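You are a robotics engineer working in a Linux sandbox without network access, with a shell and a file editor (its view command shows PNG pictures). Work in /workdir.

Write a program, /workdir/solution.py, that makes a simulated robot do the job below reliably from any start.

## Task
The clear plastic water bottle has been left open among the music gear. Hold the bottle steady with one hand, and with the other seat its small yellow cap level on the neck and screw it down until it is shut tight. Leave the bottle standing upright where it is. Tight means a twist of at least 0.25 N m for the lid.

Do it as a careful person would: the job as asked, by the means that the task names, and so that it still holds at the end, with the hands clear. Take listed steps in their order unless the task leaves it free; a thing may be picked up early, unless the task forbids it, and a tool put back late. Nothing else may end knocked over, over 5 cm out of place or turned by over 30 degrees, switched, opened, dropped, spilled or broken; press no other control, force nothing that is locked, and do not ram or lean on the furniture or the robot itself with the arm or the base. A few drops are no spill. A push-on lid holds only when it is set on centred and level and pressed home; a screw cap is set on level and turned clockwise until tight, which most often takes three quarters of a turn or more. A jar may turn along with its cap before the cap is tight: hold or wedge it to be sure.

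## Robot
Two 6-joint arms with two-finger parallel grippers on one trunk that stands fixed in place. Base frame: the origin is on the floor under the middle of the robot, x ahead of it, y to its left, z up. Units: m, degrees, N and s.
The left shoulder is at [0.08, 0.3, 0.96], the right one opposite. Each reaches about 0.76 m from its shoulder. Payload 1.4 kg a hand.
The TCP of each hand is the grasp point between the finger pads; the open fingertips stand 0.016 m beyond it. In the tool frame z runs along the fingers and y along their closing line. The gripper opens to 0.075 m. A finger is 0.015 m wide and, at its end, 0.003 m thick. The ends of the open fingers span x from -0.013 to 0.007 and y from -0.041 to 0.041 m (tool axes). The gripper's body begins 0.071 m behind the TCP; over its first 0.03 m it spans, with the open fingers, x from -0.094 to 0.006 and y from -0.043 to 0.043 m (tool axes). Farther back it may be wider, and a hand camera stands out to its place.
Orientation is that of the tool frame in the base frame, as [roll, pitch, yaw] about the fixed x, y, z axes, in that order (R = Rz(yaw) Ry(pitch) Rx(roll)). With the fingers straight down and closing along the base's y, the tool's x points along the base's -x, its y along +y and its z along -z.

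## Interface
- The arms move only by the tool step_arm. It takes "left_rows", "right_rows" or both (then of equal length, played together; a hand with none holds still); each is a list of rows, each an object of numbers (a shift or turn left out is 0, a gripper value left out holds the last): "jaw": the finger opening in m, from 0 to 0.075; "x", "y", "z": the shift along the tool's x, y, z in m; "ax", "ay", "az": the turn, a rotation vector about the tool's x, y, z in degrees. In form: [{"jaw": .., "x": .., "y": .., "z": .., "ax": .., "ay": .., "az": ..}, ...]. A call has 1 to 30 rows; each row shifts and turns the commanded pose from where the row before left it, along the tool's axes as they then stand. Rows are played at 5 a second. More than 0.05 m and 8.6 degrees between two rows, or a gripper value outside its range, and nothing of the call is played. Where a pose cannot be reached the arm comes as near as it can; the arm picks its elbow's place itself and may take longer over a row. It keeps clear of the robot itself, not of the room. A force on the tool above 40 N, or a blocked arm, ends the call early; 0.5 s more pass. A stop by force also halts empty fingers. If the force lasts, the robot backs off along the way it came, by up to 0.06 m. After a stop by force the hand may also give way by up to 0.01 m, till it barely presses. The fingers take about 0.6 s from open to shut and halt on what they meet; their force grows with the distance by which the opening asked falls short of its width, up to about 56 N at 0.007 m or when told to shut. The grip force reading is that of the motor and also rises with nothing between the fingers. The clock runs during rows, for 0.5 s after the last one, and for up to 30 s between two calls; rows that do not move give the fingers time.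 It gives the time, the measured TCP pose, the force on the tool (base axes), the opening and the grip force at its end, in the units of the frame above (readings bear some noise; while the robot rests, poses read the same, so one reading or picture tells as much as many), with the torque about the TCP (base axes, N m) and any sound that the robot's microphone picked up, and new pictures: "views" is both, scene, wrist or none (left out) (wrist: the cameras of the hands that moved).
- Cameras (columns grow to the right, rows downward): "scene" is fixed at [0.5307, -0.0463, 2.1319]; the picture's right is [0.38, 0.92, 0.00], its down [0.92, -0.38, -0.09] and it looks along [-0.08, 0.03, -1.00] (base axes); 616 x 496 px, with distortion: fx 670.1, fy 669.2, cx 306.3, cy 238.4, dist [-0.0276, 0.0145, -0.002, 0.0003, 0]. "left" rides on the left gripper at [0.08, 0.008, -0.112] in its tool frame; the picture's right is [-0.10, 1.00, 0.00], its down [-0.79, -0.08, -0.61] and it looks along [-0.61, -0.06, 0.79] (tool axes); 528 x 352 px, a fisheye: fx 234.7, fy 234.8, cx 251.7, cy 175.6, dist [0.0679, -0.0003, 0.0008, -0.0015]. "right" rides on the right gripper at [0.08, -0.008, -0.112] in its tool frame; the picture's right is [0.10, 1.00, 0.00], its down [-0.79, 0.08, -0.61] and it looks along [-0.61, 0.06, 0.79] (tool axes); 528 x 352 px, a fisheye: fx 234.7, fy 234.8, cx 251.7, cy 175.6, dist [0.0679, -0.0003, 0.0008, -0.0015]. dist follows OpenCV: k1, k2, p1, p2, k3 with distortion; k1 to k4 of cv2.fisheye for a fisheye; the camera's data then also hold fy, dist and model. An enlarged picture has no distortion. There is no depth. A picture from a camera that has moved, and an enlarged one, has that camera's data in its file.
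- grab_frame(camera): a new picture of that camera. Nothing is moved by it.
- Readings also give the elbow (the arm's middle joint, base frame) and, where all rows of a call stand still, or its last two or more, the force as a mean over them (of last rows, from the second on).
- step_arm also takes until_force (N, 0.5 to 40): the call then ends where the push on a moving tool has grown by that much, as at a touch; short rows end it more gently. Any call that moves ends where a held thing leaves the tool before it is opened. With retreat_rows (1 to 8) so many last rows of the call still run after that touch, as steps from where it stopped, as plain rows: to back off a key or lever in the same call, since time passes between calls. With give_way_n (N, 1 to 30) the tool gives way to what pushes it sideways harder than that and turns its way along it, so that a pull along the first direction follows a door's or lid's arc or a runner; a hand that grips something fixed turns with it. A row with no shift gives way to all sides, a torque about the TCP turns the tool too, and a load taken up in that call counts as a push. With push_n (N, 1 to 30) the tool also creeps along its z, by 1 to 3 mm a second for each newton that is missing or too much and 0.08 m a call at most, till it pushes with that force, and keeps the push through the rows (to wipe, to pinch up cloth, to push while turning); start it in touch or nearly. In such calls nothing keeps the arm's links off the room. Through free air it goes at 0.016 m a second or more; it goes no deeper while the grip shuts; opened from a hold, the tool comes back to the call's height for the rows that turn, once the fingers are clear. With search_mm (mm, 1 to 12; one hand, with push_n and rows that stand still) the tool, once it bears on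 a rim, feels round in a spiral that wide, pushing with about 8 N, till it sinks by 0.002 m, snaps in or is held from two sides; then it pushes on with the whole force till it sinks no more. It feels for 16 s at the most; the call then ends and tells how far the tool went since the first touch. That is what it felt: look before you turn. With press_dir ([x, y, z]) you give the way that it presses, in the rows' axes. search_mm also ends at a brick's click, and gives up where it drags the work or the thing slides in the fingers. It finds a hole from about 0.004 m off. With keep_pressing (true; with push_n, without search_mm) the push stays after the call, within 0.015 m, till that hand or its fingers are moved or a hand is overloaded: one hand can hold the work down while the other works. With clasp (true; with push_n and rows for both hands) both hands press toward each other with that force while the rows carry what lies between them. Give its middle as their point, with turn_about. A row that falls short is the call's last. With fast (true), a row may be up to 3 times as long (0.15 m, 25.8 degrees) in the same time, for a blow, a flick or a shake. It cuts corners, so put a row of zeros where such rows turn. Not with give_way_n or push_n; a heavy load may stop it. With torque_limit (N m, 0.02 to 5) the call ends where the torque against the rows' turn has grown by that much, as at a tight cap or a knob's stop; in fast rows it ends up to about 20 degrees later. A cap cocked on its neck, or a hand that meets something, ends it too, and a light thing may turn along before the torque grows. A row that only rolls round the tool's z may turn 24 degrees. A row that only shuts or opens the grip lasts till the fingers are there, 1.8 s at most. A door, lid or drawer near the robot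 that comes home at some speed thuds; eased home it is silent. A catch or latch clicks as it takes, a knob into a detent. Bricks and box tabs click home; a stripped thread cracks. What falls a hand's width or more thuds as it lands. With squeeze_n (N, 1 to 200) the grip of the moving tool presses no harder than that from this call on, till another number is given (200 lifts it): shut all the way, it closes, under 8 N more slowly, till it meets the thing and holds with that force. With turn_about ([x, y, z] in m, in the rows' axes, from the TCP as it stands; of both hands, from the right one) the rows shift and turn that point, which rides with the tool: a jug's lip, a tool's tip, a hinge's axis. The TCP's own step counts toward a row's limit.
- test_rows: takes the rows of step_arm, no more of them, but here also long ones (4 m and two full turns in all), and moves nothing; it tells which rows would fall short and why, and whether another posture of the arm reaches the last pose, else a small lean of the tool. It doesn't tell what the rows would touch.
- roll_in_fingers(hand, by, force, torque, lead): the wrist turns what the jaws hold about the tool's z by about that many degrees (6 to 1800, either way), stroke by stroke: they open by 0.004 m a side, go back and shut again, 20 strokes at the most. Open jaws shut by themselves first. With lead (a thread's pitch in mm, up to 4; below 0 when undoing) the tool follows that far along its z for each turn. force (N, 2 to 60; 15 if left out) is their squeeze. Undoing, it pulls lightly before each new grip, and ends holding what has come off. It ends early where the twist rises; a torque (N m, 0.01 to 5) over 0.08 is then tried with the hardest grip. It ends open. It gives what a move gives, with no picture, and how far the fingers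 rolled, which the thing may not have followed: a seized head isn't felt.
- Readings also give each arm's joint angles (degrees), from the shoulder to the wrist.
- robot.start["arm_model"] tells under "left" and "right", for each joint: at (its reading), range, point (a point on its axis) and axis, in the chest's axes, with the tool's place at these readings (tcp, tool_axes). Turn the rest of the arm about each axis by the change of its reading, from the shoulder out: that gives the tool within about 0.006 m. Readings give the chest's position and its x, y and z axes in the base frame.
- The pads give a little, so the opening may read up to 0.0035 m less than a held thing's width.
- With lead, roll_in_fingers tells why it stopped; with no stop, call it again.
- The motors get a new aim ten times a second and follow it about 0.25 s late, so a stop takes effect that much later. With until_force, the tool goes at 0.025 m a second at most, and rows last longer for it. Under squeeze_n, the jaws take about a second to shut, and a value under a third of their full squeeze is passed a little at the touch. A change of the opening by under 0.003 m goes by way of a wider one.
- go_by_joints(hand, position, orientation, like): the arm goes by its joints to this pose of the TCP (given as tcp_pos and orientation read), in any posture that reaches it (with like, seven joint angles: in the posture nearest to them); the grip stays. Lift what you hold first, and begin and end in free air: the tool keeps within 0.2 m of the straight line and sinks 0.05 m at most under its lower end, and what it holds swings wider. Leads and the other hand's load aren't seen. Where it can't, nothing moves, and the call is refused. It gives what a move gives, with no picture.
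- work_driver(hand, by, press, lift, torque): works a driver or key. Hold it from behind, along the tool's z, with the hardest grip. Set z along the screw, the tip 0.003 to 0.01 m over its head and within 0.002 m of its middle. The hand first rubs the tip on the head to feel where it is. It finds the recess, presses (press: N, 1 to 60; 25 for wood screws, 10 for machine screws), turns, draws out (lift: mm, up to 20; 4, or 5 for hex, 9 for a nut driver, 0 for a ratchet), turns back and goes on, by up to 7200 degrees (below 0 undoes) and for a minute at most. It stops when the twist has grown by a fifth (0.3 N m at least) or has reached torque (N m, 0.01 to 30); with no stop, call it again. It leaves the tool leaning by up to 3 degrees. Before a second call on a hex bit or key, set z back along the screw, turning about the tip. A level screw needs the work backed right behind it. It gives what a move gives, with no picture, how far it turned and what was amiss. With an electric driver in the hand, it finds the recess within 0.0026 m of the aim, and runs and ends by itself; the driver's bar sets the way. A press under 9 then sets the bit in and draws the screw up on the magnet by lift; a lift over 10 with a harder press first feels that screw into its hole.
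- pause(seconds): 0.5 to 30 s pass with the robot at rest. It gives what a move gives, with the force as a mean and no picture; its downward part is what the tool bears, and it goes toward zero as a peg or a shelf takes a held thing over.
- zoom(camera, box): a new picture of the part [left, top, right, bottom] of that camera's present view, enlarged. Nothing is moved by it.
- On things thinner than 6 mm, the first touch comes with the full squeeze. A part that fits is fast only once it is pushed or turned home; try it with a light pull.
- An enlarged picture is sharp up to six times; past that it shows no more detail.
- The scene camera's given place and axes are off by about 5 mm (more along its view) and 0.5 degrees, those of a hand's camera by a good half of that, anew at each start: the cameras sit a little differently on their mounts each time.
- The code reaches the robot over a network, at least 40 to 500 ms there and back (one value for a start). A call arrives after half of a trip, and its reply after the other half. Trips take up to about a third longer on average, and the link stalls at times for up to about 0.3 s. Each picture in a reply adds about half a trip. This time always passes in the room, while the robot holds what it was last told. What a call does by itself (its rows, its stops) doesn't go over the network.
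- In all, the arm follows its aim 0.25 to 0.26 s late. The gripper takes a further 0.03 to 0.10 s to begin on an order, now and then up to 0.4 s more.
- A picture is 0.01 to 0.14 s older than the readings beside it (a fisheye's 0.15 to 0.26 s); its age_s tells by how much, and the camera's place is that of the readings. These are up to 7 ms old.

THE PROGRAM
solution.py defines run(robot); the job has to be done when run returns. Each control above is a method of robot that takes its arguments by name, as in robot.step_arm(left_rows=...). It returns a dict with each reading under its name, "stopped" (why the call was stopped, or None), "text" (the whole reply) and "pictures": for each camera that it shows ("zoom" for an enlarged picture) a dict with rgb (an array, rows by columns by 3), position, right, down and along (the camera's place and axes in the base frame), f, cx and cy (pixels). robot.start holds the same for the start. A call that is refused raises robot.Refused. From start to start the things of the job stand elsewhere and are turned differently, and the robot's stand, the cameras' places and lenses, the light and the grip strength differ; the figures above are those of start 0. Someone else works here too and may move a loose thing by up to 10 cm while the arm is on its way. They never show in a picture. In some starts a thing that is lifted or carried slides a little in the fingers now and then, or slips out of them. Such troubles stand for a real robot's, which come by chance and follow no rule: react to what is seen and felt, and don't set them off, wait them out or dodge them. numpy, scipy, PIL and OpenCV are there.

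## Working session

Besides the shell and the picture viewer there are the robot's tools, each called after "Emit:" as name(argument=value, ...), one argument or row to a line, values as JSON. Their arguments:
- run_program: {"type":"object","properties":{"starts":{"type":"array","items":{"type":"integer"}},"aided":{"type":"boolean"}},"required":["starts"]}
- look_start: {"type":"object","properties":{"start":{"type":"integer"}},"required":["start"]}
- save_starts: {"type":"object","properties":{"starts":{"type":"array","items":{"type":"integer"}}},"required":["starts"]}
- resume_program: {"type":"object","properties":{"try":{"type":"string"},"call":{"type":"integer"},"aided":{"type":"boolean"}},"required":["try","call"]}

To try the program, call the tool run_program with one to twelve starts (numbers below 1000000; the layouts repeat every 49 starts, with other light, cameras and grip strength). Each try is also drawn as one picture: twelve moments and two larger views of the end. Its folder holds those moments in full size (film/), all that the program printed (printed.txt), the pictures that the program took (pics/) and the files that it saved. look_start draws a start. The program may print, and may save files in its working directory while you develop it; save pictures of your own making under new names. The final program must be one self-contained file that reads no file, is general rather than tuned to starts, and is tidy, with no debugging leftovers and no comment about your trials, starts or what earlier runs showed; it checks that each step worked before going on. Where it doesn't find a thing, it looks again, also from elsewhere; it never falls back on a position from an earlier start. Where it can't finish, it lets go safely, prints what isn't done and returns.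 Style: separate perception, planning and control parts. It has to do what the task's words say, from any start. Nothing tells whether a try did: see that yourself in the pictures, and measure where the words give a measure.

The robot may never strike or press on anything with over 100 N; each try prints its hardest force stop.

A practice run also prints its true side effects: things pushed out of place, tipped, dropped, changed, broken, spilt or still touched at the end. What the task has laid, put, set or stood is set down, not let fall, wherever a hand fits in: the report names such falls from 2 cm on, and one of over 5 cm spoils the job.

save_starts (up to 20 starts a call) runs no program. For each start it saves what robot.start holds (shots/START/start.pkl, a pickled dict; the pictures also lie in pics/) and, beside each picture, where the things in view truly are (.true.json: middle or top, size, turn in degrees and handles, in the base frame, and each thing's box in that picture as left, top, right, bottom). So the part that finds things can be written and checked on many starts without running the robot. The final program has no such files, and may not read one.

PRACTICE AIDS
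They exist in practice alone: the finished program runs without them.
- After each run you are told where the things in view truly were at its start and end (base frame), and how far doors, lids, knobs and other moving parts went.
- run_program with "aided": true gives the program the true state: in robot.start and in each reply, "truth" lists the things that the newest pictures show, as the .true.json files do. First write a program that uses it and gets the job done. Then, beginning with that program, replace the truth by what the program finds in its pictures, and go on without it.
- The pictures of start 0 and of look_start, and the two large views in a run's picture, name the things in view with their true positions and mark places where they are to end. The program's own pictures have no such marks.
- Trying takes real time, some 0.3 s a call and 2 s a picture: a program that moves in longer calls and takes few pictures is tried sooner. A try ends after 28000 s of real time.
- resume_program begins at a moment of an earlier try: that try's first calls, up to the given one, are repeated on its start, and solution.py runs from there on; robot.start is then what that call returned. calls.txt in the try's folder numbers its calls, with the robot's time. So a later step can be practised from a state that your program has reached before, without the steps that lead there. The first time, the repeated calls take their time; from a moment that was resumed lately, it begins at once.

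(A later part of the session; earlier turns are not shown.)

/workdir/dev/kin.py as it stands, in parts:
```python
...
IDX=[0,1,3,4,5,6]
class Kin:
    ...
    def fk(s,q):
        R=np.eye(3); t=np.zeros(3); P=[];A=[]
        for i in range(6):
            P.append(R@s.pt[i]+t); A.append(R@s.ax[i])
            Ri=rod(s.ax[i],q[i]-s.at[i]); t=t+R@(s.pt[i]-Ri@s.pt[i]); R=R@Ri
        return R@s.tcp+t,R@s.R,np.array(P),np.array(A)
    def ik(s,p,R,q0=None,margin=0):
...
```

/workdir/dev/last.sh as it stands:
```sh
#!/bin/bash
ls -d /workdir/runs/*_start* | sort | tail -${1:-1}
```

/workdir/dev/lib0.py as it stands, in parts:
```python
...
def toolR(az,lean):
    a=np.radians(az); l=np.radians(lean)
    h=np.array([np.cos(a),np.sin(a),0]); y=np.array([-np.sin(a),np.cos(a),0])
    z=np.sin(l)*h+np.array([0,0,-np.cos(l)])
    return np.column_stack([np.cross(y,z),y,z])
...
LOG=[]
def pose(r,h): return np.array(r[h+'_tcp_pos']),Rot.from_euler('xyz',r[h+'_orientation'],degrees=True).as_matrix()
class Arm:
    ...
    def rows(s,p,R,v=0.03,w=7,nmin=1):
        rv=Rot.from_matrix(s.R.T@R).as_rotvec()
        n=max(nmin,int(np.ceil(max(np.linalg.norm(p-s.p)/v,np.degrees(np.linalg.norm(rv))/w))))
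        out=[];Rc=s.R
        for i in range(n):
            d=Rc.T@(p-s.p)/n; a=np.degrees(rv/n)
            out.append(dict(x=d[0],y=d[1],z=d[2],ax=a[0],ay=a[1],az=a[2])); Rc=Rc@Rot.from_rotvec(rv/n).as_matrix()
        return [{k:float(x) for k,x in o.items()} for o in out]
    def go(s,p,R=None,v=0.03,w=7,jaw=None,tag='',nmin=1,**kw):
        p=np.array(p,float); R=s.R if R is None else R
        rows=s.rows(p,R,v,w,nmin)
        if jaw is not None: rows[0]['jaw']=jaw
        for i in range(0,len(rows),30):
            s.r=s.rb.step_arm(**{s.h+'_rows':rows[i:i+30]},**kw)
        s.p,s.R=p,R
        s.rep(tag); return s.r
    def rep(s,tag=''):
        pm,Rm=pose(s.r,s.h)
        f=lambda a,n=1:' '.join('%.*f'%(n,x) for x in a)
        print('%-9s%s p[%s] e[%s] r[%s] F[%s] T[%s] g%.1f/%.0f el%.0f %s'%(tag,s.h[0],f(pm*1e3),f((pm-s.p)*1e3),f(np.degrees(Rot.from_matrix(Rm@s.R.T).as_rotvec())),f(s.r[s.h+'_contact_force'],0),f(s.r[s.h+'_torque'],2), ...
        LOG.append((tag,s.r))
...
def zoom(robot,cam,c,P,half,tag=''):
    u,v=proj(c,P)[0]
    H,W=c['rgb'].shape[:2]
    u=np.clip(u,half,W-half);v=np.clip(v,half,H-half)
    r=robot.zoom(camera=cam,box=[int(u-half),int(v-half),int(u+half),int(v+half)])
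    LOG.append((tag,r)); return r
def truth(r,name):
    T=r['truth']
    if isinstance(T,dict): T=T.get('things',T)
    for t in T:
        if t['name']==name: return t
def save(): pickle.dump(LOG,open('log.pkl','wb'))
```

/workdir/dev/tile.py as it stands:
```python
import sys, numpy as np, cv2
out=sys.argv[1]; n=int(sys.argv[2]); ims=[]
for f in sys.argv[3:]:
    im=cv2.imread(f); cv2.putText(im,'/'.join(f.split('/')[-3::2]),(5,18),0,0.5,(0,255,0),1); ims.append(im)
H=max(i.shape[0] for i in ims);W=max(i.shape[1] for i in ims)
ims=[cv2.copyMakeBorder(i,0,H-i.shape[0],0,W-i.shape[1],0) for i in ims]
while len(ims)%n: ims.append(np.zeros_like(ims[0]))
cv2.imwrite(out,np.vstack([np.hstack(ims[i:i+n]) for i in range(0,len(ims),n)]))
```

Emit:
run_program(
  starts=[24],
  aided=true,
)

```text
start 24: the program ran to its end; ended at 42 s after 30 calls; force stops 1, the hardest at 40 N; side effects: none; picture: runs/007_start24/film.png
truly, at the start (base frame, m): water bottle middle [0.59, -0.136, 0.856], turned -29.0 degrees; tape record key middle [0.479, 0.306, 0.793], slid to -0.0 (shut 0.0, open 0.002); tape play key middle [0.501, 0.284, 0.793], slid to -0.0 (shut 0.0, open 0.002); tape rewind key middle [0.524, 0.261, 0.793], slid to -0.0 (shut 0.0, open 0.002); cassette middle [0.389, 0.403, 0.756], turned -37.0 degrees; tape stop key middle [0.547, 0.238, 0.793], slid to -0.0 (shut 0.0, open 0.002); tape recorder lid middle [0.57, 0.33, 0.807], turned to -0.0 degrees (shut 0.0, open 100.0); cassette middle [0.456, 0.47, 0.756], turned -46.0 degrees; tape recorder middle [0.587, 0.346, 0.778], turned -45.0 degrees; sponge middle [0.265, 0.506, 0.766]; cassette middle [0.523, 0.537, 0.756], turned -55.0 degrees; rechargeable battery middle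 [0.304, 0.575, 0.757], turned -5.0 degrees; marker pen middle [0.696, 0.265, 0.759], turned 40.0 degrees; velvet record brush middle [0.665, 0.127, 0.763], turned -35.0 degrees; rechargeable battery middle [0.324, 0.621, 0.757], turned -35.0 degrees; lid middle [0.651, -0.085, 0.756], turned -45.0 degrees
truly, at the end (base frame, m): water bottle middle [0.59, -0.136, 0.856], turned -29.0 degrees; velvet record brush middle [0.665, 0.127, 0.763], turned -35.0 degrees; lid middle [0.651, -0.085, 0.756], turned -45.0 degrees; tape stop key middle [0.547, 0.238, 0.793], slid to -0.0 (shut 0.0, open 0.002); tape rewind key middle [0.524, 0.261, 0.793], slid to -0.0 (shut 0.0, open 0.002); tape play key middle [0.501, 0.284, 0.793], slid to -0.0 (shut 0.0, open 0.002); marker pen middle [0.696, 0.265, 0.759], turned 40.0 degrees; speed switch middle [0.853, -0.059, 0.806], slid to 0.0 (shut 0.0, open 0.03); tape recorder lid middle [0.57, 0.33, 0.807], turned to -0.0 degrees (shut 0.0, open 100.0); tape record key middle [0.479, 0.306, 0.793], slid to -0.0 (shut 0.0, open 0.002); platter middle [0.904, 0.055, 0.807], turned to -0.0 degrees (shut 0.0, open 360.0); tape recorder middle [0.587, 0.346, 0.778], turned -45.0 degrees; record player middle [0.926, 0.021, 0.804], turned -45.0 degrees; top desk drawers desk drawer middle [0.46, 0.149, 0.504], slid to 0.0 (shut 0.0, open 0.385); cassette middle [0.389, 0.403, 0.756], turned -37.0 degrees; tonearm middle [1.025, -0.036, 0.848], turned to 13.9 degrees (shut 14.0, open -2.0)
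truly, parts that move: tape record key slides from 0 (shut) to 2 (open) mm: -0 at the start, -0 to -0 on the way, -0 at the end; tape play key slides from 0 (shut) to 2 (open) mm: -0 at the start, -0 to -0 on the way, -0 at the end; tape rewind key slides from 0 (shut) to 2 (open) mm: -0 at the start, -0 to -0 on the way, -0 at the end; tape stop key slides from 0 (shut) to 2 (open) mm: -0 at the start, -0 to -0 on the way, -0 at the end; tape recorder lid turns from 0 (shut) to 100 (open) degrees: -0 at the start, -0 to -0 on the way, -0 at the end; speed switch slides from 0 (shut) to 30 (open) mm: 0 at the start, 0 to 0 on the way, 0 at the end; platter turns from 0 (shut) to 360 (open) degrees: -0 at the start, -0 to -0 on the way, -0 at the end; top desk drawers desk drawer slides from 0 (shut) to 385 (open) mm: 0 at the start, 0 to 0 on the way, 0 at the end
.8 39.7 776.7] e[4.8 -0.3 21.7] r[-0.4 -0.9 0.4] F[-4 2 7] T[0.21 0.09 0.13] g74.8/0 el72 
 z0.745  l p[595.4 40.0 775.9] e[5.4 0.0 30.9] r[-0.2 -1.1 0.5] F[-9 5 10] T[0.31 0.09 0.20] g74.8/0 el72 
 z0.735  l p[596.9 40.2 774.6] e[6.9 0.2 39.6] r[0.0 -1.5 0.8] F[-12 6 14] T[0.21 0.18 0.19] g74.8/0 el72 
lean52   l p[590.9 41.7 814.5] e[0.9 1.7 -5.5] r[0.5 0.3 0.2] F[8 -4 -2] T[0.12 0.05 0.09] g44.8/0 el88 
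 z0.780  l p[593.1 39.5 787.7] e[3.1 -0.5 7.7] r[-0.1 -0.9 0.1] F[-3 1 3] T[0.03 -0.02 0.02] g44.8/0 el89 
 z0.765  l p[594.1 38.2 778.0] e[4.1 -1.8 13.0] r[-0.3 -1.2 0.1] F[-3 2 4] T[0.11 0.10 0.01] g44.8/0 el89 
 z0.755  l p[597.7 37.2 777.1] e[7.7 -2.8 22.1] r[-0.7 -2.2 0.2] F[-8 5 7] T[0.19 0.11 0.06] g44.8/0 el89 
 z0.745  l p[601.5 35.6 776.7] e[11.5 -4.4 31.7] r[-1.1 -3.2 0.2] F[-7 2 7] T[0.11 0.14 0.03] g44.8/0 el89 
 z0.735  l p[607.3 33.5 775.8] e[17.3 -6.5 40.8] r[-1.6 -4.7 0.5] F[-14 5 14] T[0.33 0.05 0.24] g44.8/0 el88 
lean58   l p[593.3 39.0 817.5] e[3.3 -1.0 -2.5] r[0.1 -0.3 0.1] F[4 -2 -2] T[-0.01 -0.09 0.06] g32.0/0 el94 
 z0.780  l p[592.6 39.5 786.6] e[2.6 -0.5 6.6] r[0.1 -0.2 0.1] F[-1 -0 2] T[0.05 0.05 0.01] g32.0/0 el95 
 z0.765  l p[594.0 38.5 777.9] e[4.0 -1.5 12.9] r[-0.1 -0.8 0.2] F[-3 1 4] T[0.07 0.05 0.04] g32.0/0 el95 
 z0.755  l p[594.7 37.8 777.1] e[4.7 -2.2 22.1] r[-0.2 -1.0 0.2] F[-8 4 11] T[0.53 0.82 0.10] g32.0/0 el95 
 z0.745  l p[595.8 37.6 776.1] e[5.8 -2.4 31.1] r[-0.2 -1.0 0.2] F[-12 5 16] T[0.86 1.54 0.07] g32.0/0 el94 
 z0.735  l p[596.8 36.8 775.1] e[6.8 -3.2 40.1] r[-0.2 -1.0 0.2] F[-14 6 21] T[1.13 1.90 0.13] g32.0/0 el94 
lean65   l p[590.3 38.5 813.3] e[0.3 -1.5 -6.7] r[0.6 0.7 -0.1] F[4 -2 -0] T[0.01 0.11 0.01] g0.0/43 el101 
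 z0.780  l p[592.9 38.7 795.5] e[2.9 -1.3 15.5] r[0.0 -0.5 0.0] F[-9 3 9] T[0.54 1.04 0.02] g0.0/43 el101 
 z0.765  l p[593.1 38.3 793.5] e[3.1 -1.7 28.5] r[0.2 -0.1 0.0] F[-11 5 17] T[1.37 2.68 0.01] g0.0/42 el100 
 z0.755  l p[593.6 37.9 790.3] e[3.6 -2.1 35.3] r[0.5 0.5 -0.0] F[-13 7 24] T[1.89 3.72 0.00] g0.0/43 el100 
 z0.745  l p[594.3 38.1 787.7] e[4.3 -1.9 42.7] r[0.8 1.1 0.1] F[-16 7 30] T[2.33 4.61 0.04] g0.0/42 el99 
 z0.735  l p[590.0 39.7 783.3] e[0.0 -0.3 48.3] r[1.9 3.6 0.1] F[-0 1 4] T[0.62 1.16 0.03] g0.0/0 el98 stopped in row 3 (left hand): the force on the tool passed its limit at 40 N (the readings are from after the stop); the commanded pose is now the mea
up       l p[595.9 37.3 900.2] e[5.9 -2.7 40.2] r[1.4 2.5 -0.0] F[-1 1 -3] T[-0.04 -0.07 -0.03] g0.0/0 el94
```

```bash
cd /workdir; D=$(dev/last.sh); head -5 $D/printed.txt; ls $D/pics | grep png | tr '\n' ' '; P=$D/pics; python3 dev/tile.py dev/t.png 3 $(ls $P/*zoom.png | head -3) $(ls $P/*left.png | tail -4 | head -3)
```

```text
up       l p[397.0 299.0 940.5] e[-1.8 -0.8 -5.3] r[0.0 0.8 -0.1] F[-2 -0 -2] T[-0.03 -0.07 -0.02] g75.2/0 el83 
lean40   l p[589.7 43.0 824.4] e[-0.3 3.0 4.4] r[-0.1 0.1 0.3] F[-10 5 0] T[-0.01 -0.01 0.06] g75.2/0 el70 
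 z0.780  l p[593.8 40.6 789.6] e[3.8 0.6 9.6] r[-0.4 -0.7 0.3] F[3 -2 2] T[0.00 0.04 0.09] g75.2/0 el72 
 z0.765  l p[594.3 40.1 777.5] e[4.3 0.1 12.5] r[-0.5 -0.8 0.2] F[2 0 3] T[0.11 0.15 0.10] g75.2/0 el72 
 z0.755  l p[594.8 39.7 776.7] e[4.8 -0.3 21.7] r[-0.4 -0.9 0.4] F[-4 2 7] T[0.21 0.09 0.13] g74.8/0 el72 
000_left.png 000_right.png 000_scene.png 007_left.png 007_scene.png 008_zoom.png 015_left.png 015_scene.png 016_zoom.png 023_left.png 023_scene.png 024_zoom.png 031_left.png 031_scene.png 032_zoom.png 
```

View /workdir/dev/t.png

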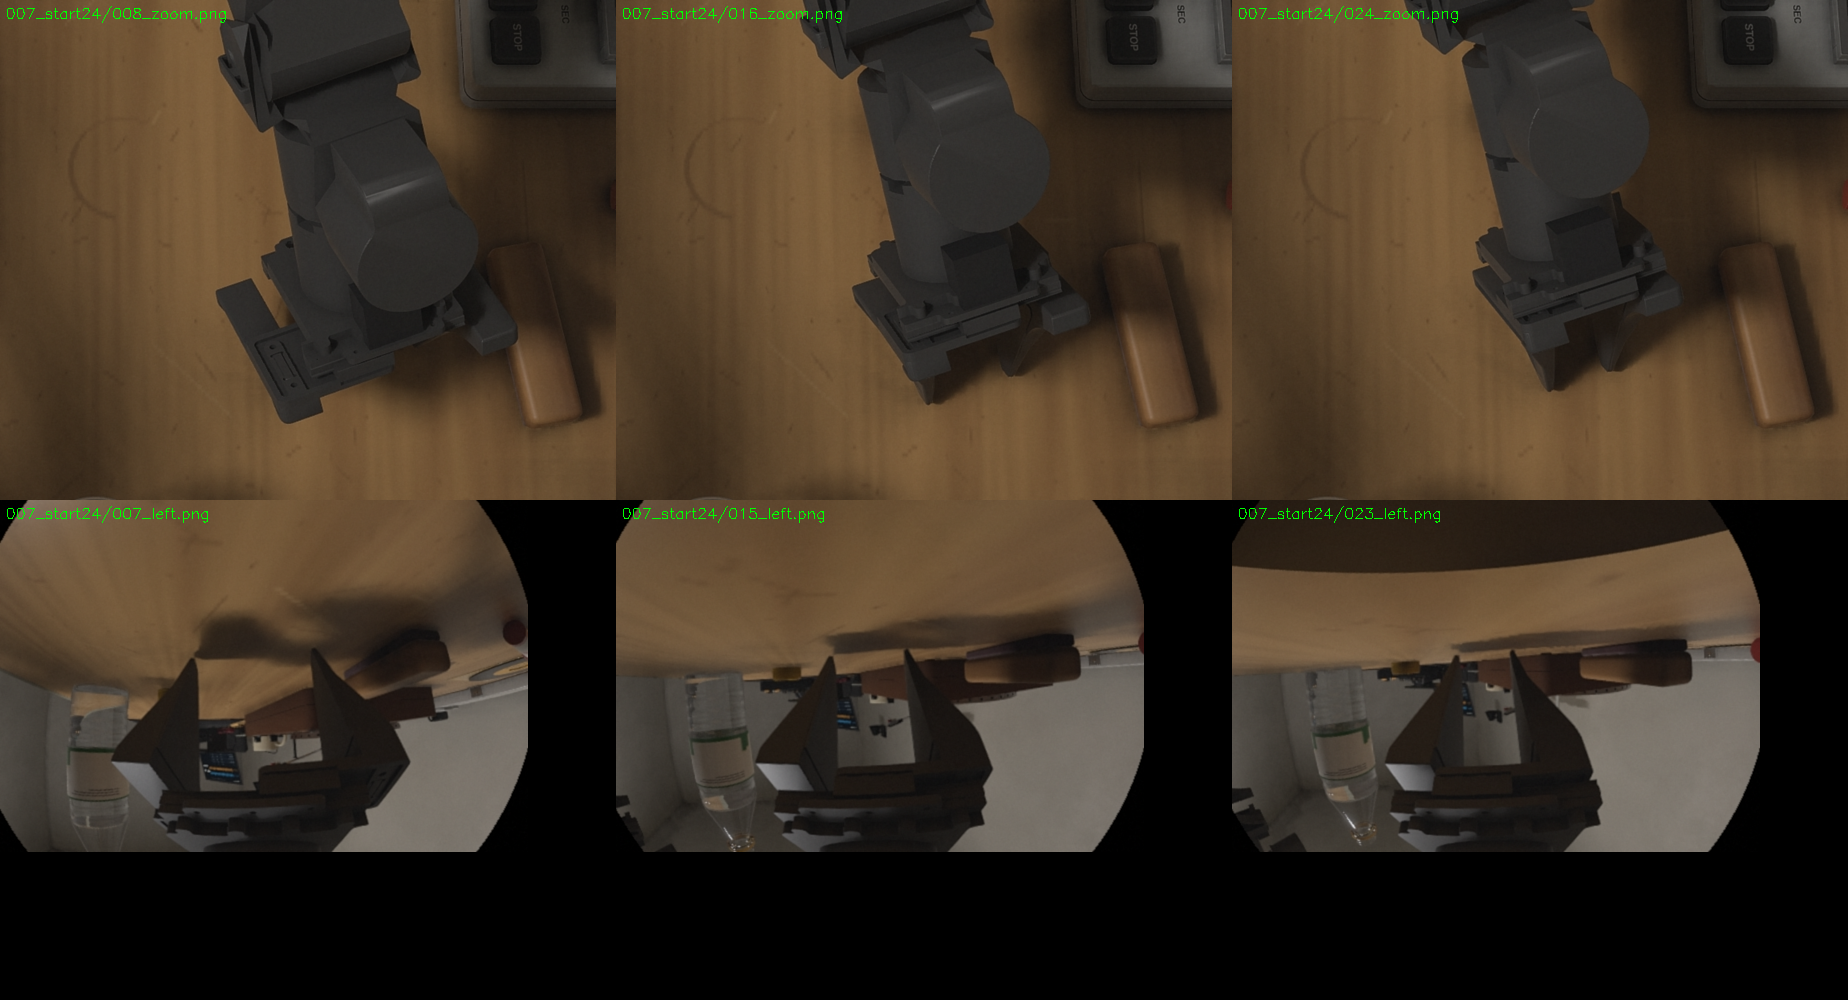

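```bash
cd /workdir; cat > dev/e4.py <<'E'
def run(robot):
    st=robot.start; LOG.append(('start',st))
    R=Arm(robot,'right'); K=Kin(st,'right')
    R.go(R.p+[0,0,0.05],tag='up')
    R.go([0.66,-0.3,0.98],toolR(0,52),v=0.02,tag='go')
    q0=K.ik(R.p,R.R); out=[]
    seq=list(np.arange(0,1.6,.15))+list(np.arange(1.5,-1.6,-.15))+list(np.arange(-1.5,1.6,.15))+[-1.5,0,1.5,0,-1.5,0,1.5,0,-1.5,-.5,-1.5,-.5,.5,-.5]
    for a in seq:
        q=q0+np.radians(a)*np.array([1,1,-1,1,1,1]); p,Rr,_,_=K.fk(q)
        R.r=robot.step_arm(right_rows=R.rows(p,Rr,v=0.01)); R.p,R.R=p,Rr
        qm=K.ik(*pose(R.r,'right'),q0=q)
        out.append((a,np.degrees(qm-q0)*[1,1,-1,1,1,1],np.array(R.r['right_joint angles'])[IDX]))
    pickle.dump(out,open('fr.pkl','wb'))
E
cat dev/lib0.py dev/kin.py dev/e4.py > solution.py
```

```text
(no output)
```

Emit:
run_program(
  starts=[24,3],
  aided=true,
)

```text
start 24: the program ran to its end; ended at 66 s after 69 calls; force stops 0; side effects: none; picture: runs/008_start24/film.png
truly, at the start (base frame, m): water bottle middle [0.59, -0.136, 0.856], turned -29.0 degrees; tape record key middle [0.479, 0.306, 0.793], slid to -0.0 (shut 0.0, open 0.002); tape play key middle [0.501, 0.284, 0.793], slid to -0.0 (shut 0.0, open 0.002); tape rewind key middle [0.524, 0.261, 0.793], slid to -0.0 (shut 0.0, open 0.002); cassette middle [0.389, 0.403, 0.756], turned -37.0 degrees; tape stop key middle [0.547, 0.238, 0.793], slid to -0.0 (shut 0.0, open 0.002); tape recorder lid middle [0.57, 0.33, 0.807], turned to -0.0 degrees (shut 0.0, open 100.0); cassette middle [0.456, 0.47, 0.756], turned -46.0 degrees; tape recorder middle [0.587, 0.346, 0.778], turned -45.0 degrees; sponge middle [0.265, 0.506, 0.766]; cassette middle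 [0.523, 0.537, 0.756], turned -55.0 degrees; rechargeable battery middle [0.304, 0.575, 0.757], turned -5.0 degrees; marker pen middle [0.696, 0.265, 0.759], turned 40.0 degrees; velvet record brush middle [0.665, 0.127, 0.763], turned -35.0 degrees; rechargeable battery middle [0.324, 0.621, 0.757], turned -35.0 degrees; lid middle [0.651, -0.085, 0.756], turned -45.0 degrees
truly, at the end (base frame, m): water bottle middle [0.59, -0.136, 0.856], turned -29.0 degrees; tape record key middle [0.479, 0.306, 0.793], slid to -0.0 (shut 0.0, open 0.002); tape play key middle [0.501, 0.284, 0.793], slid to -0.0 (shut 0.0, open 0.002); tape rewind key middle [0.524, 0.261, 0.793], slid to -0.0 (shut 0.0, open 0.002); cassette middle [0.389, 0.403, 0.756], turned -37.0 degrees; tape stop key middle [0.547, 0.238, 0.793], slid to -0.0 (shut 0.0, open 0.002); tape recorder lid middle [0.57, 0.33, 0.807], turned to -0.0 degrees (shut 0.0, open 100.0); cassette middle [0.456, 0.47, 0.756], turned -46.0 degrees; tape recorder middle [0.587, 0.346, 0.778], turned -45.0 degrees; sponge middle [0.265, 0.506, 0.766]; cassette middle [0.523, 0.537, 0.756], turned -55.0 degrees; lid middle [0.651, -0.085, 0.756], turned -45.0 degrees; rechargeable battery middle [0.304, 0.575, 0.757], turned -5.0 degrees; marker pen middle [0.696, 0.265, 0.759], turned 40.0 degrees; velvet record brush middle [0.665, 0.127, 0.763], turned -35.0 degrees; speed switch middle [0.853, -0.059, 0.806], slid to 0.0 (shut 0.0, open 0.03)
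truly, parts that move: tape record key slides from 0 (shut) to 2 (open) mm: -0 at the start, -0 to -0 on the way, -0 at the end; tape play key slides from 0 (shut) to 2 (open) mm: -0 at the start, -0 to -0 on the way, -0 at the end; tape rewind key slides from 0 (shut) to 2 (open) mm: -0 at the start, -0 to -0 on the way, -0 at the end; tape stop key slides from 0 (shut) to 2 (open) mm: -0 at the start, -0 to -0 on the way, -0 at the end; tape recorder lid turns from 0 (shut) to 100 (open) degrees: -0 at the start, -0 to -0 on the way, -0 at the end; speed switch slides from 0 (shut) to 30 (open) mm: 0 at the start, 0 to 0 on the way, 0 at the end
up       r p[396.0 -302.0 928.7] e[-2.1 0.2 -5.9] r[-0.0 0.9 0.1] F[-6 -0 -2] T[0.03 -0.08 0.00] g75.2/0 el85 
go       r p[656.8 -301.5 982.0] e[-3.2 -1.5 2.0] r[-0.1 0.5 -0.3] F[-11 -0 -4] T[-0.08 0.03 0.02] g75.2/0 el66

start 3: the program ran to its end; ended at 64 s after 69 calls; force stops 0; side effects: none; picture: runs/008_start3/film.png
truly, at the start (base frame, m): water bottle middle [0.507, 0.019, 0.856], turned -115.0 degrees; tape record key middle [0.514, 0.342, 0.793], slid to -0.0 (shut 0.0, open 0.002); tape play key middle [0.537, 0.319, 0.793], slid to -0.0 (shut 0.0, open 0.002); tape rewind key middle [0.559, 0.296, 0.793], slid to -0.0 (shut 0.0, open 0.002); cassette middle [0.424, 0.438, 0.756], turned -37.0 degrees; tape stop key middle [0.582, 0.274, 0.793], slid to -0.0 (shut 0.0, open 0.002); tape recorder lid middle [0.606, 0.365, 0.807], turned to -0.0 degrees (shut 0.0, open 100.0); cassette middle [0.491, 0.506, 0.756], turned -46.0 degrees; tape recorder middle [0.622, 0.382, 0.778], turned -45.0 degrees; sponge middle [0.301, 0.541, 0.766]; rechargeable battery middle [0.34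, 0.61, 0.757], turned -5.0 degrees; cassette middle [0.559, 0.573, 0.756], turned -55.0 degrees; velvet record brush middle [0.7, 0.163, 0.763], turned -35.0 degrees; marker pen middle [0.732, 0.301, 0.759], turned 40.0 degrees; rechargeable battery middle [0.36, 0.656, 0.757], turned -35.0 degrees; lid middle [0.686, -0.049, 0.756], turned -45.0 degrees
truly, at the end (base frame, m): water bottle middle [0.507, 0.019, 0.856], turned -115.0 degrees; tape record key middle [0.514, 0.342, 0.793], slid to -0.0 (shut 0.0, open 0.002); tape play key middle [0.537, 0.319, 0.793], slid to -0.0 (shut 0.0, open 0.002); tape rewind key middle [0.559, 0.296, 0.793], slid to -0.0 (shut 0.0, open 0.002); cassette middle [0.424, 0.438, 0.756], turned -37.0 degrees; tape stop key middle [0.582, 0.274, 0.793], slid to -0.0 (shut 0.0, open 0.002); tape recorder lid middle [0.606, 0.365, 0.807], turned to -0.0 degrees (shut 0.0, open 100.0); cassette middle [0.491, 0.506, 0.756], turned -46.0 degrees; tape recorder middle [0.622, 0.382, 0.778], turned -45.0 degrees; sponge middle [0.301, 0.541, 0.766]; lid middle [0.686, -0.049, 0.756], turned -45.0 degrees; rechargeable battery middle [0.34, 0.61, 0.757], turned -5.0 degrees; cassette middle [0.559, 0.573, 0.756], turned -55.0 degrees; velvet record brush middle [0.7, 0.163, 0.763], turned -35.0 degrees; marker pen middle [0.732, 0.301, 0.759], turned 40.0 degrees; rechargeable battery middle [0.36, 0.656, 0.757], turned -35.0 degrees
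truly, parts that move: tape record key slides from 0 (shut) to 2 (open) mm: -0 at the start, -0 to -0 on the way, -0 at the end; tape play key slides from 0 (shut) to 2 (open) mm: -0 at the start, -0 to -0 on the way, -0 at the end; tape rewind key slides from 0 (shut) to 2 (open) mm: -0 at the start, -0 to -0 on the way, -0 at the end; tape stop key slides from 0 (shut) to 2 (open) mm: -0 at the start, -0 to -0 on the way, -0 at the end; tape recorder lid turns from 0 (shut) to 100 (open) degrees: -0 at the start, -0 to -0 on the way, -0 at the end; top desk drawers desk drawer slides from 0 (shut) to 385 (open) mm: 0 at the start, 0 to 0 on the way, 0 at the end
up       r p[395.9 -301.2 927.3] e[-2.5 -0.3 -7.3] r[0.1 0.9 -0.1] F[-0 -1 -2] T[-0.01 -0.04 0.00] g75.0/0 el86 
go       r p[656.5 -302.1 983.3] e[-3.5 -2.1 3.3] r[-0.1 0.3 0.0] F[-10 -1 -2] T[0.00 -0.05 -0.05] g75.0/0 el66
```

```bash
cd /workdir; python3 -c "import matplotlib; print(matplotlib.__version__)"; python3 - <<'E'
import pickle,glob,numpy as np,cv2
im=np.full((640,1800,3),255,np.uint8)
for r,d in enumerate(sorted(glob.glob('runs/*_start*/fr.pkl'))[-2:]):
    o=pickle.load(open(d,'rb')); a=np.array([x[0] for x in o]); q=np.array([x[1] for x in o])
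    for j in range(6):
        P=np.c_[150+300*j+a*70,160+320*r-q[:,j]*70].astype(np.int32)
        cv2.line(im,(150+300*j-140,160+320*r+140),(150+300*j+140,160+320*r-140),(200,200,200))
        cv2.polylines(im,[P[:-14]],False,(255,0,0),1)
        for p in P[:-14]: cv2.circle(im,tuple(p),2,(255,0,0),-1)
        for p in P[-14:]: cv2.circle(im,tuple(p),3,(0,0,255),-1)
    print((q-a[:,None])[-14:].round(2))
cv2.imwrite('dev/t.png',im)
E
```

```text
[[ 0.3   0.92  0.13  0.22  0.19  0.34]
 [-0.07 -0.5  -0.55 -0.24 -0.09 -0.22]
 [ 0.08 -0.91 -0.83 -0.4  -0.06 -0.25]
 [ 0.28  0.68  0.32  0.34  0.26  0.36]
 [ 0.35  0.89  0.19  0.41  0.26  0.31]
 [-0.03 -0.57 -0.81 -0.23 -0.3  -0.08]
 [-0.05 -1.04 -1.22 -0.87 -0.44 -0.09]
 [ 0.35  0.38  0.14  0.06  0.35  0.59]
 [ 0.4   0.81 -0.1   0.29  0.47  0.4 ]
 [-0.19 -0.12 -0.8  -0.28 -0.44 -0.23]
 [ 0.46  0.83  0.18  0.56  0.23  0.13]
 [-0.14 -0.13 -0.68 -0.25 -0.22 -0.14]
 [ 0.03 -0.58 -0.09 -0.01 -0.1  -0.11]
 [ 0.44  0.44  0.08  0.14  0.44  0.21]]
[[ 0.21  0.95  0.04  0.09  0.45  0.22]
 [-0.19 -0.46 -0.82 -0.36 -0.23 -0.18]
 [-0.32 -1.01 -1.07 -0.85 -0.39 -0.14]
 [ 0.21  0.45  0.13  0.18  0.24  0.19]
 [ 0.15  1.43  0.89  0.77  0.32  0.12]
 [-0.25  0.03 -0.22 -0.25 -0.09 -0.46]
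 [-0.1  -0.71 -0.44 -0.42 -0.14 -0.25]
 [ 0.24  0.66  0.49  0.32  0.1   0.4 ]
 [ 0.13  1.17  0.32  0.47 -0.02  0.48]
 [-0.17  0.16 -0.73 -0.49 -0.09 -0.03]
 [ 0.24  0.99  0.06  0.28  0.17  0.55]
 [-0.16  0.15 -0.45 -0.2   0.02 -0.03]
 [-0.16 -0.5  -0.07  0.03 -0.41 -0.04]
 [ 0.3   0.41  0.19  0.09  0.13  0.13]]Traceback (most recent call last):
  File "<string>", line 1, in <module>
    import matplotlib; print(matplotlib.__version__)
    ^^^^^^^^^^^^^^^^^
ModuleNotFoundError: No module named 'matplotlib'
```

View /workdir/dev/t.png

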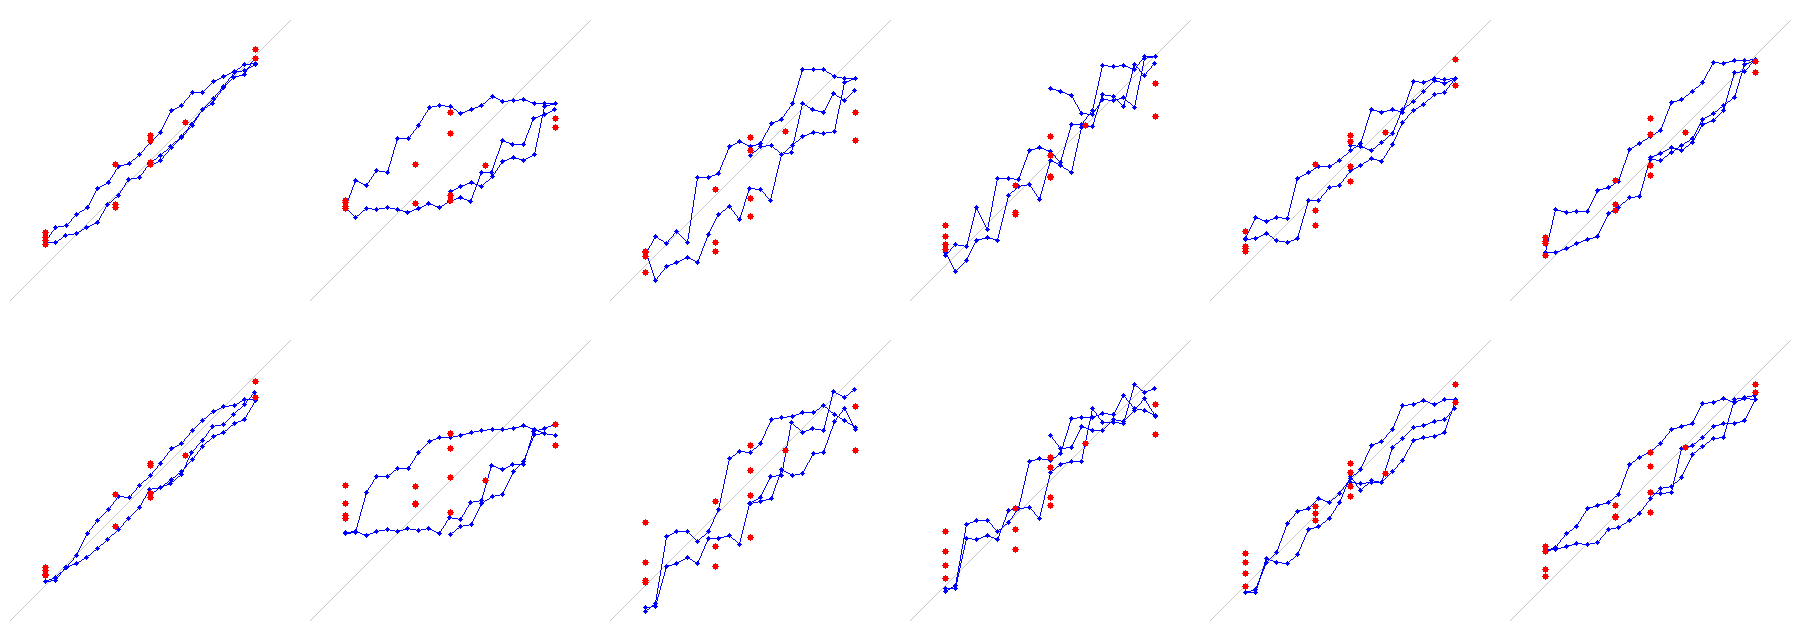

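```bash
cd /workdir; cat >> dev/lib0.py <<'E'
def settle(A,p,R,tol=(.0015,.0015,.002),n=10,tag='settle'):
    import io,contextlib
    with contextlib.redirect_stdout(io.StringIO()):
        for i in range(n):
            pm,Rm=pose(A.r,A.h); e=p-pm
            if (np.abs(e)<tol).all(): break
            A.go(A.p+e*[.7,.7,.6],R,tag='it')
    A.rep(tag+str(i))
def look(robot,A,tag):
    r=robot.grab_frame(camera=A.h); LOG.append((tag,r)); return r['pictures'][A.h]
E
cat > dev/e5.py <<'E'
def run(robot):
    st=robot.start; LOG.append(('start',st)); sc=st['pictures']['scene']
    B=np.array(truth(st,'water bottle')['centre']); C=np.array(truth(st,'lid')['centre']); B[2]=0.75
    import io,contextlib
    zoom(robot,'scene',sc,B+[0,0,.11],110*sc['f']/670,'scene_bottle'); zoom(robot,'scene',sc,B+[0,0,.2],42,'scene_neck');zoom(robot,'scene',sc,C,42,'scene_cap')
    R=Arm(robot,'right'); L=Arm(robot,'left')
    with contextlib.redirect_stdout(io.StringIO()):
      R.go(R.p+[0,0,0.05],tag='up'); L.go(L.p+[0,0,0.05],tag='up')
      az=np.degrees(np.arctan2(C[1]+0.3,C[0]-0.06)); h=toolR(az,90)[:,2]; Rc=toolR(az,50)
      R.go(C+[0,0,0.12]-0.08*h,Rc,tag='pre',jaw=0.055)
      G=C-0.009*h; G[2]=0.777
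      R.go(G+[0,0,0.03],tag='above'); settle(R,G+[0,0,0.03],Rc)
      c=look(robot,R,'cap_above'); zoom(robot,'right',c,C+[0,0,.012],44,'cap_above_z')
      R.go(R.p+[0,0,-0.045],v=0.005,tag='down')
    R.rep('touch'); G[2]=pose(R.r,'right')[0][2]+0.004
    settle(R,G,Rc)
    c=look(robot,R,'cap_at'); zoom(robot,'right',c,C+[0,0,.012],44,'cap_at_z')
    R.r=robot.step_arm(right_rows=[{'jaw':0.0}],squeeze_n=20); R.rep('shut')
    tip=lambda A:pose(A.r,A.h)[0]+pose(A.r,A.h)[1]@[0,0,0.012]
    c=look(robot,R,'cap_shut'); zoom(robot,'right',c,tip(R),44,'cap_shut_z')
    R.go(R.p+[0,0,0.04]-0.01*h,v=0.01,tag='lift')
    with contextlib.redirect_stdout(io.StringIO()):
      R.go([0.55,-0.2,1.0],tag='back')
      c=look(robot,R,'cap_air'); zoom(robot,'right',c,tip(R),44,'cap_air_z')
      azl=np.degrees(np.arctan2(B[1]-0.3,B[0]-0.06))-15; hl=toolR(azl,90)[:,2]; Rl=toolR(azl,78)
      L.go(B+[0,0,0.2]-0.11*hl,Rl,tag='pre')
      L.go(B+[0,0,0.115]-0.08*hl,Rl,tag='pre2')
      c=look(robot,L,'hold_pre'); zoom(robot,'left',c,B+[0,0,.11],150,'hold_pre_z'); zoom(robot,'left',c,B+[0,0,.2],44,'hold_pre_neck')
      azb=np.degrees(np.arctan2(B[1]+0.3,B[0]-0.06))+10; hb=toolR(azb,90)[:,2]; Rb=toolR(azb,50)
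      R.go(B+[0,0,0.275]-0.07*hb,Rb,tag='near')
      c=look(robot,R,'neck_far'); zoom(robot,'right',c,B+[0,0,.21],44,'neck_far_z')
      R.go(B+[0,0,0.255]-0.009*hb,Rb,tag='over')
    settle(R,B+[0,0,0.255]-0.009*hb,Rb)
    c=look(robot,R,'neck_over'); zoom(robot,'right',c,B+[0,0,.228],50,'neck_over_z')
    c=look(robot,L,'hold_over'); zoom(robot,'left',c,B+[0,0,.22],44,'hold_over_z')
    zoom(robot,'scene',sc,B+[0,0,.21],42,'scene_over')
    print(truth(LOG[-2][1],'lid'))
    save()
E
cat dev/lib0.py dev/kin.py dev/e5.py > solution.py
```

```text
(no output)
```

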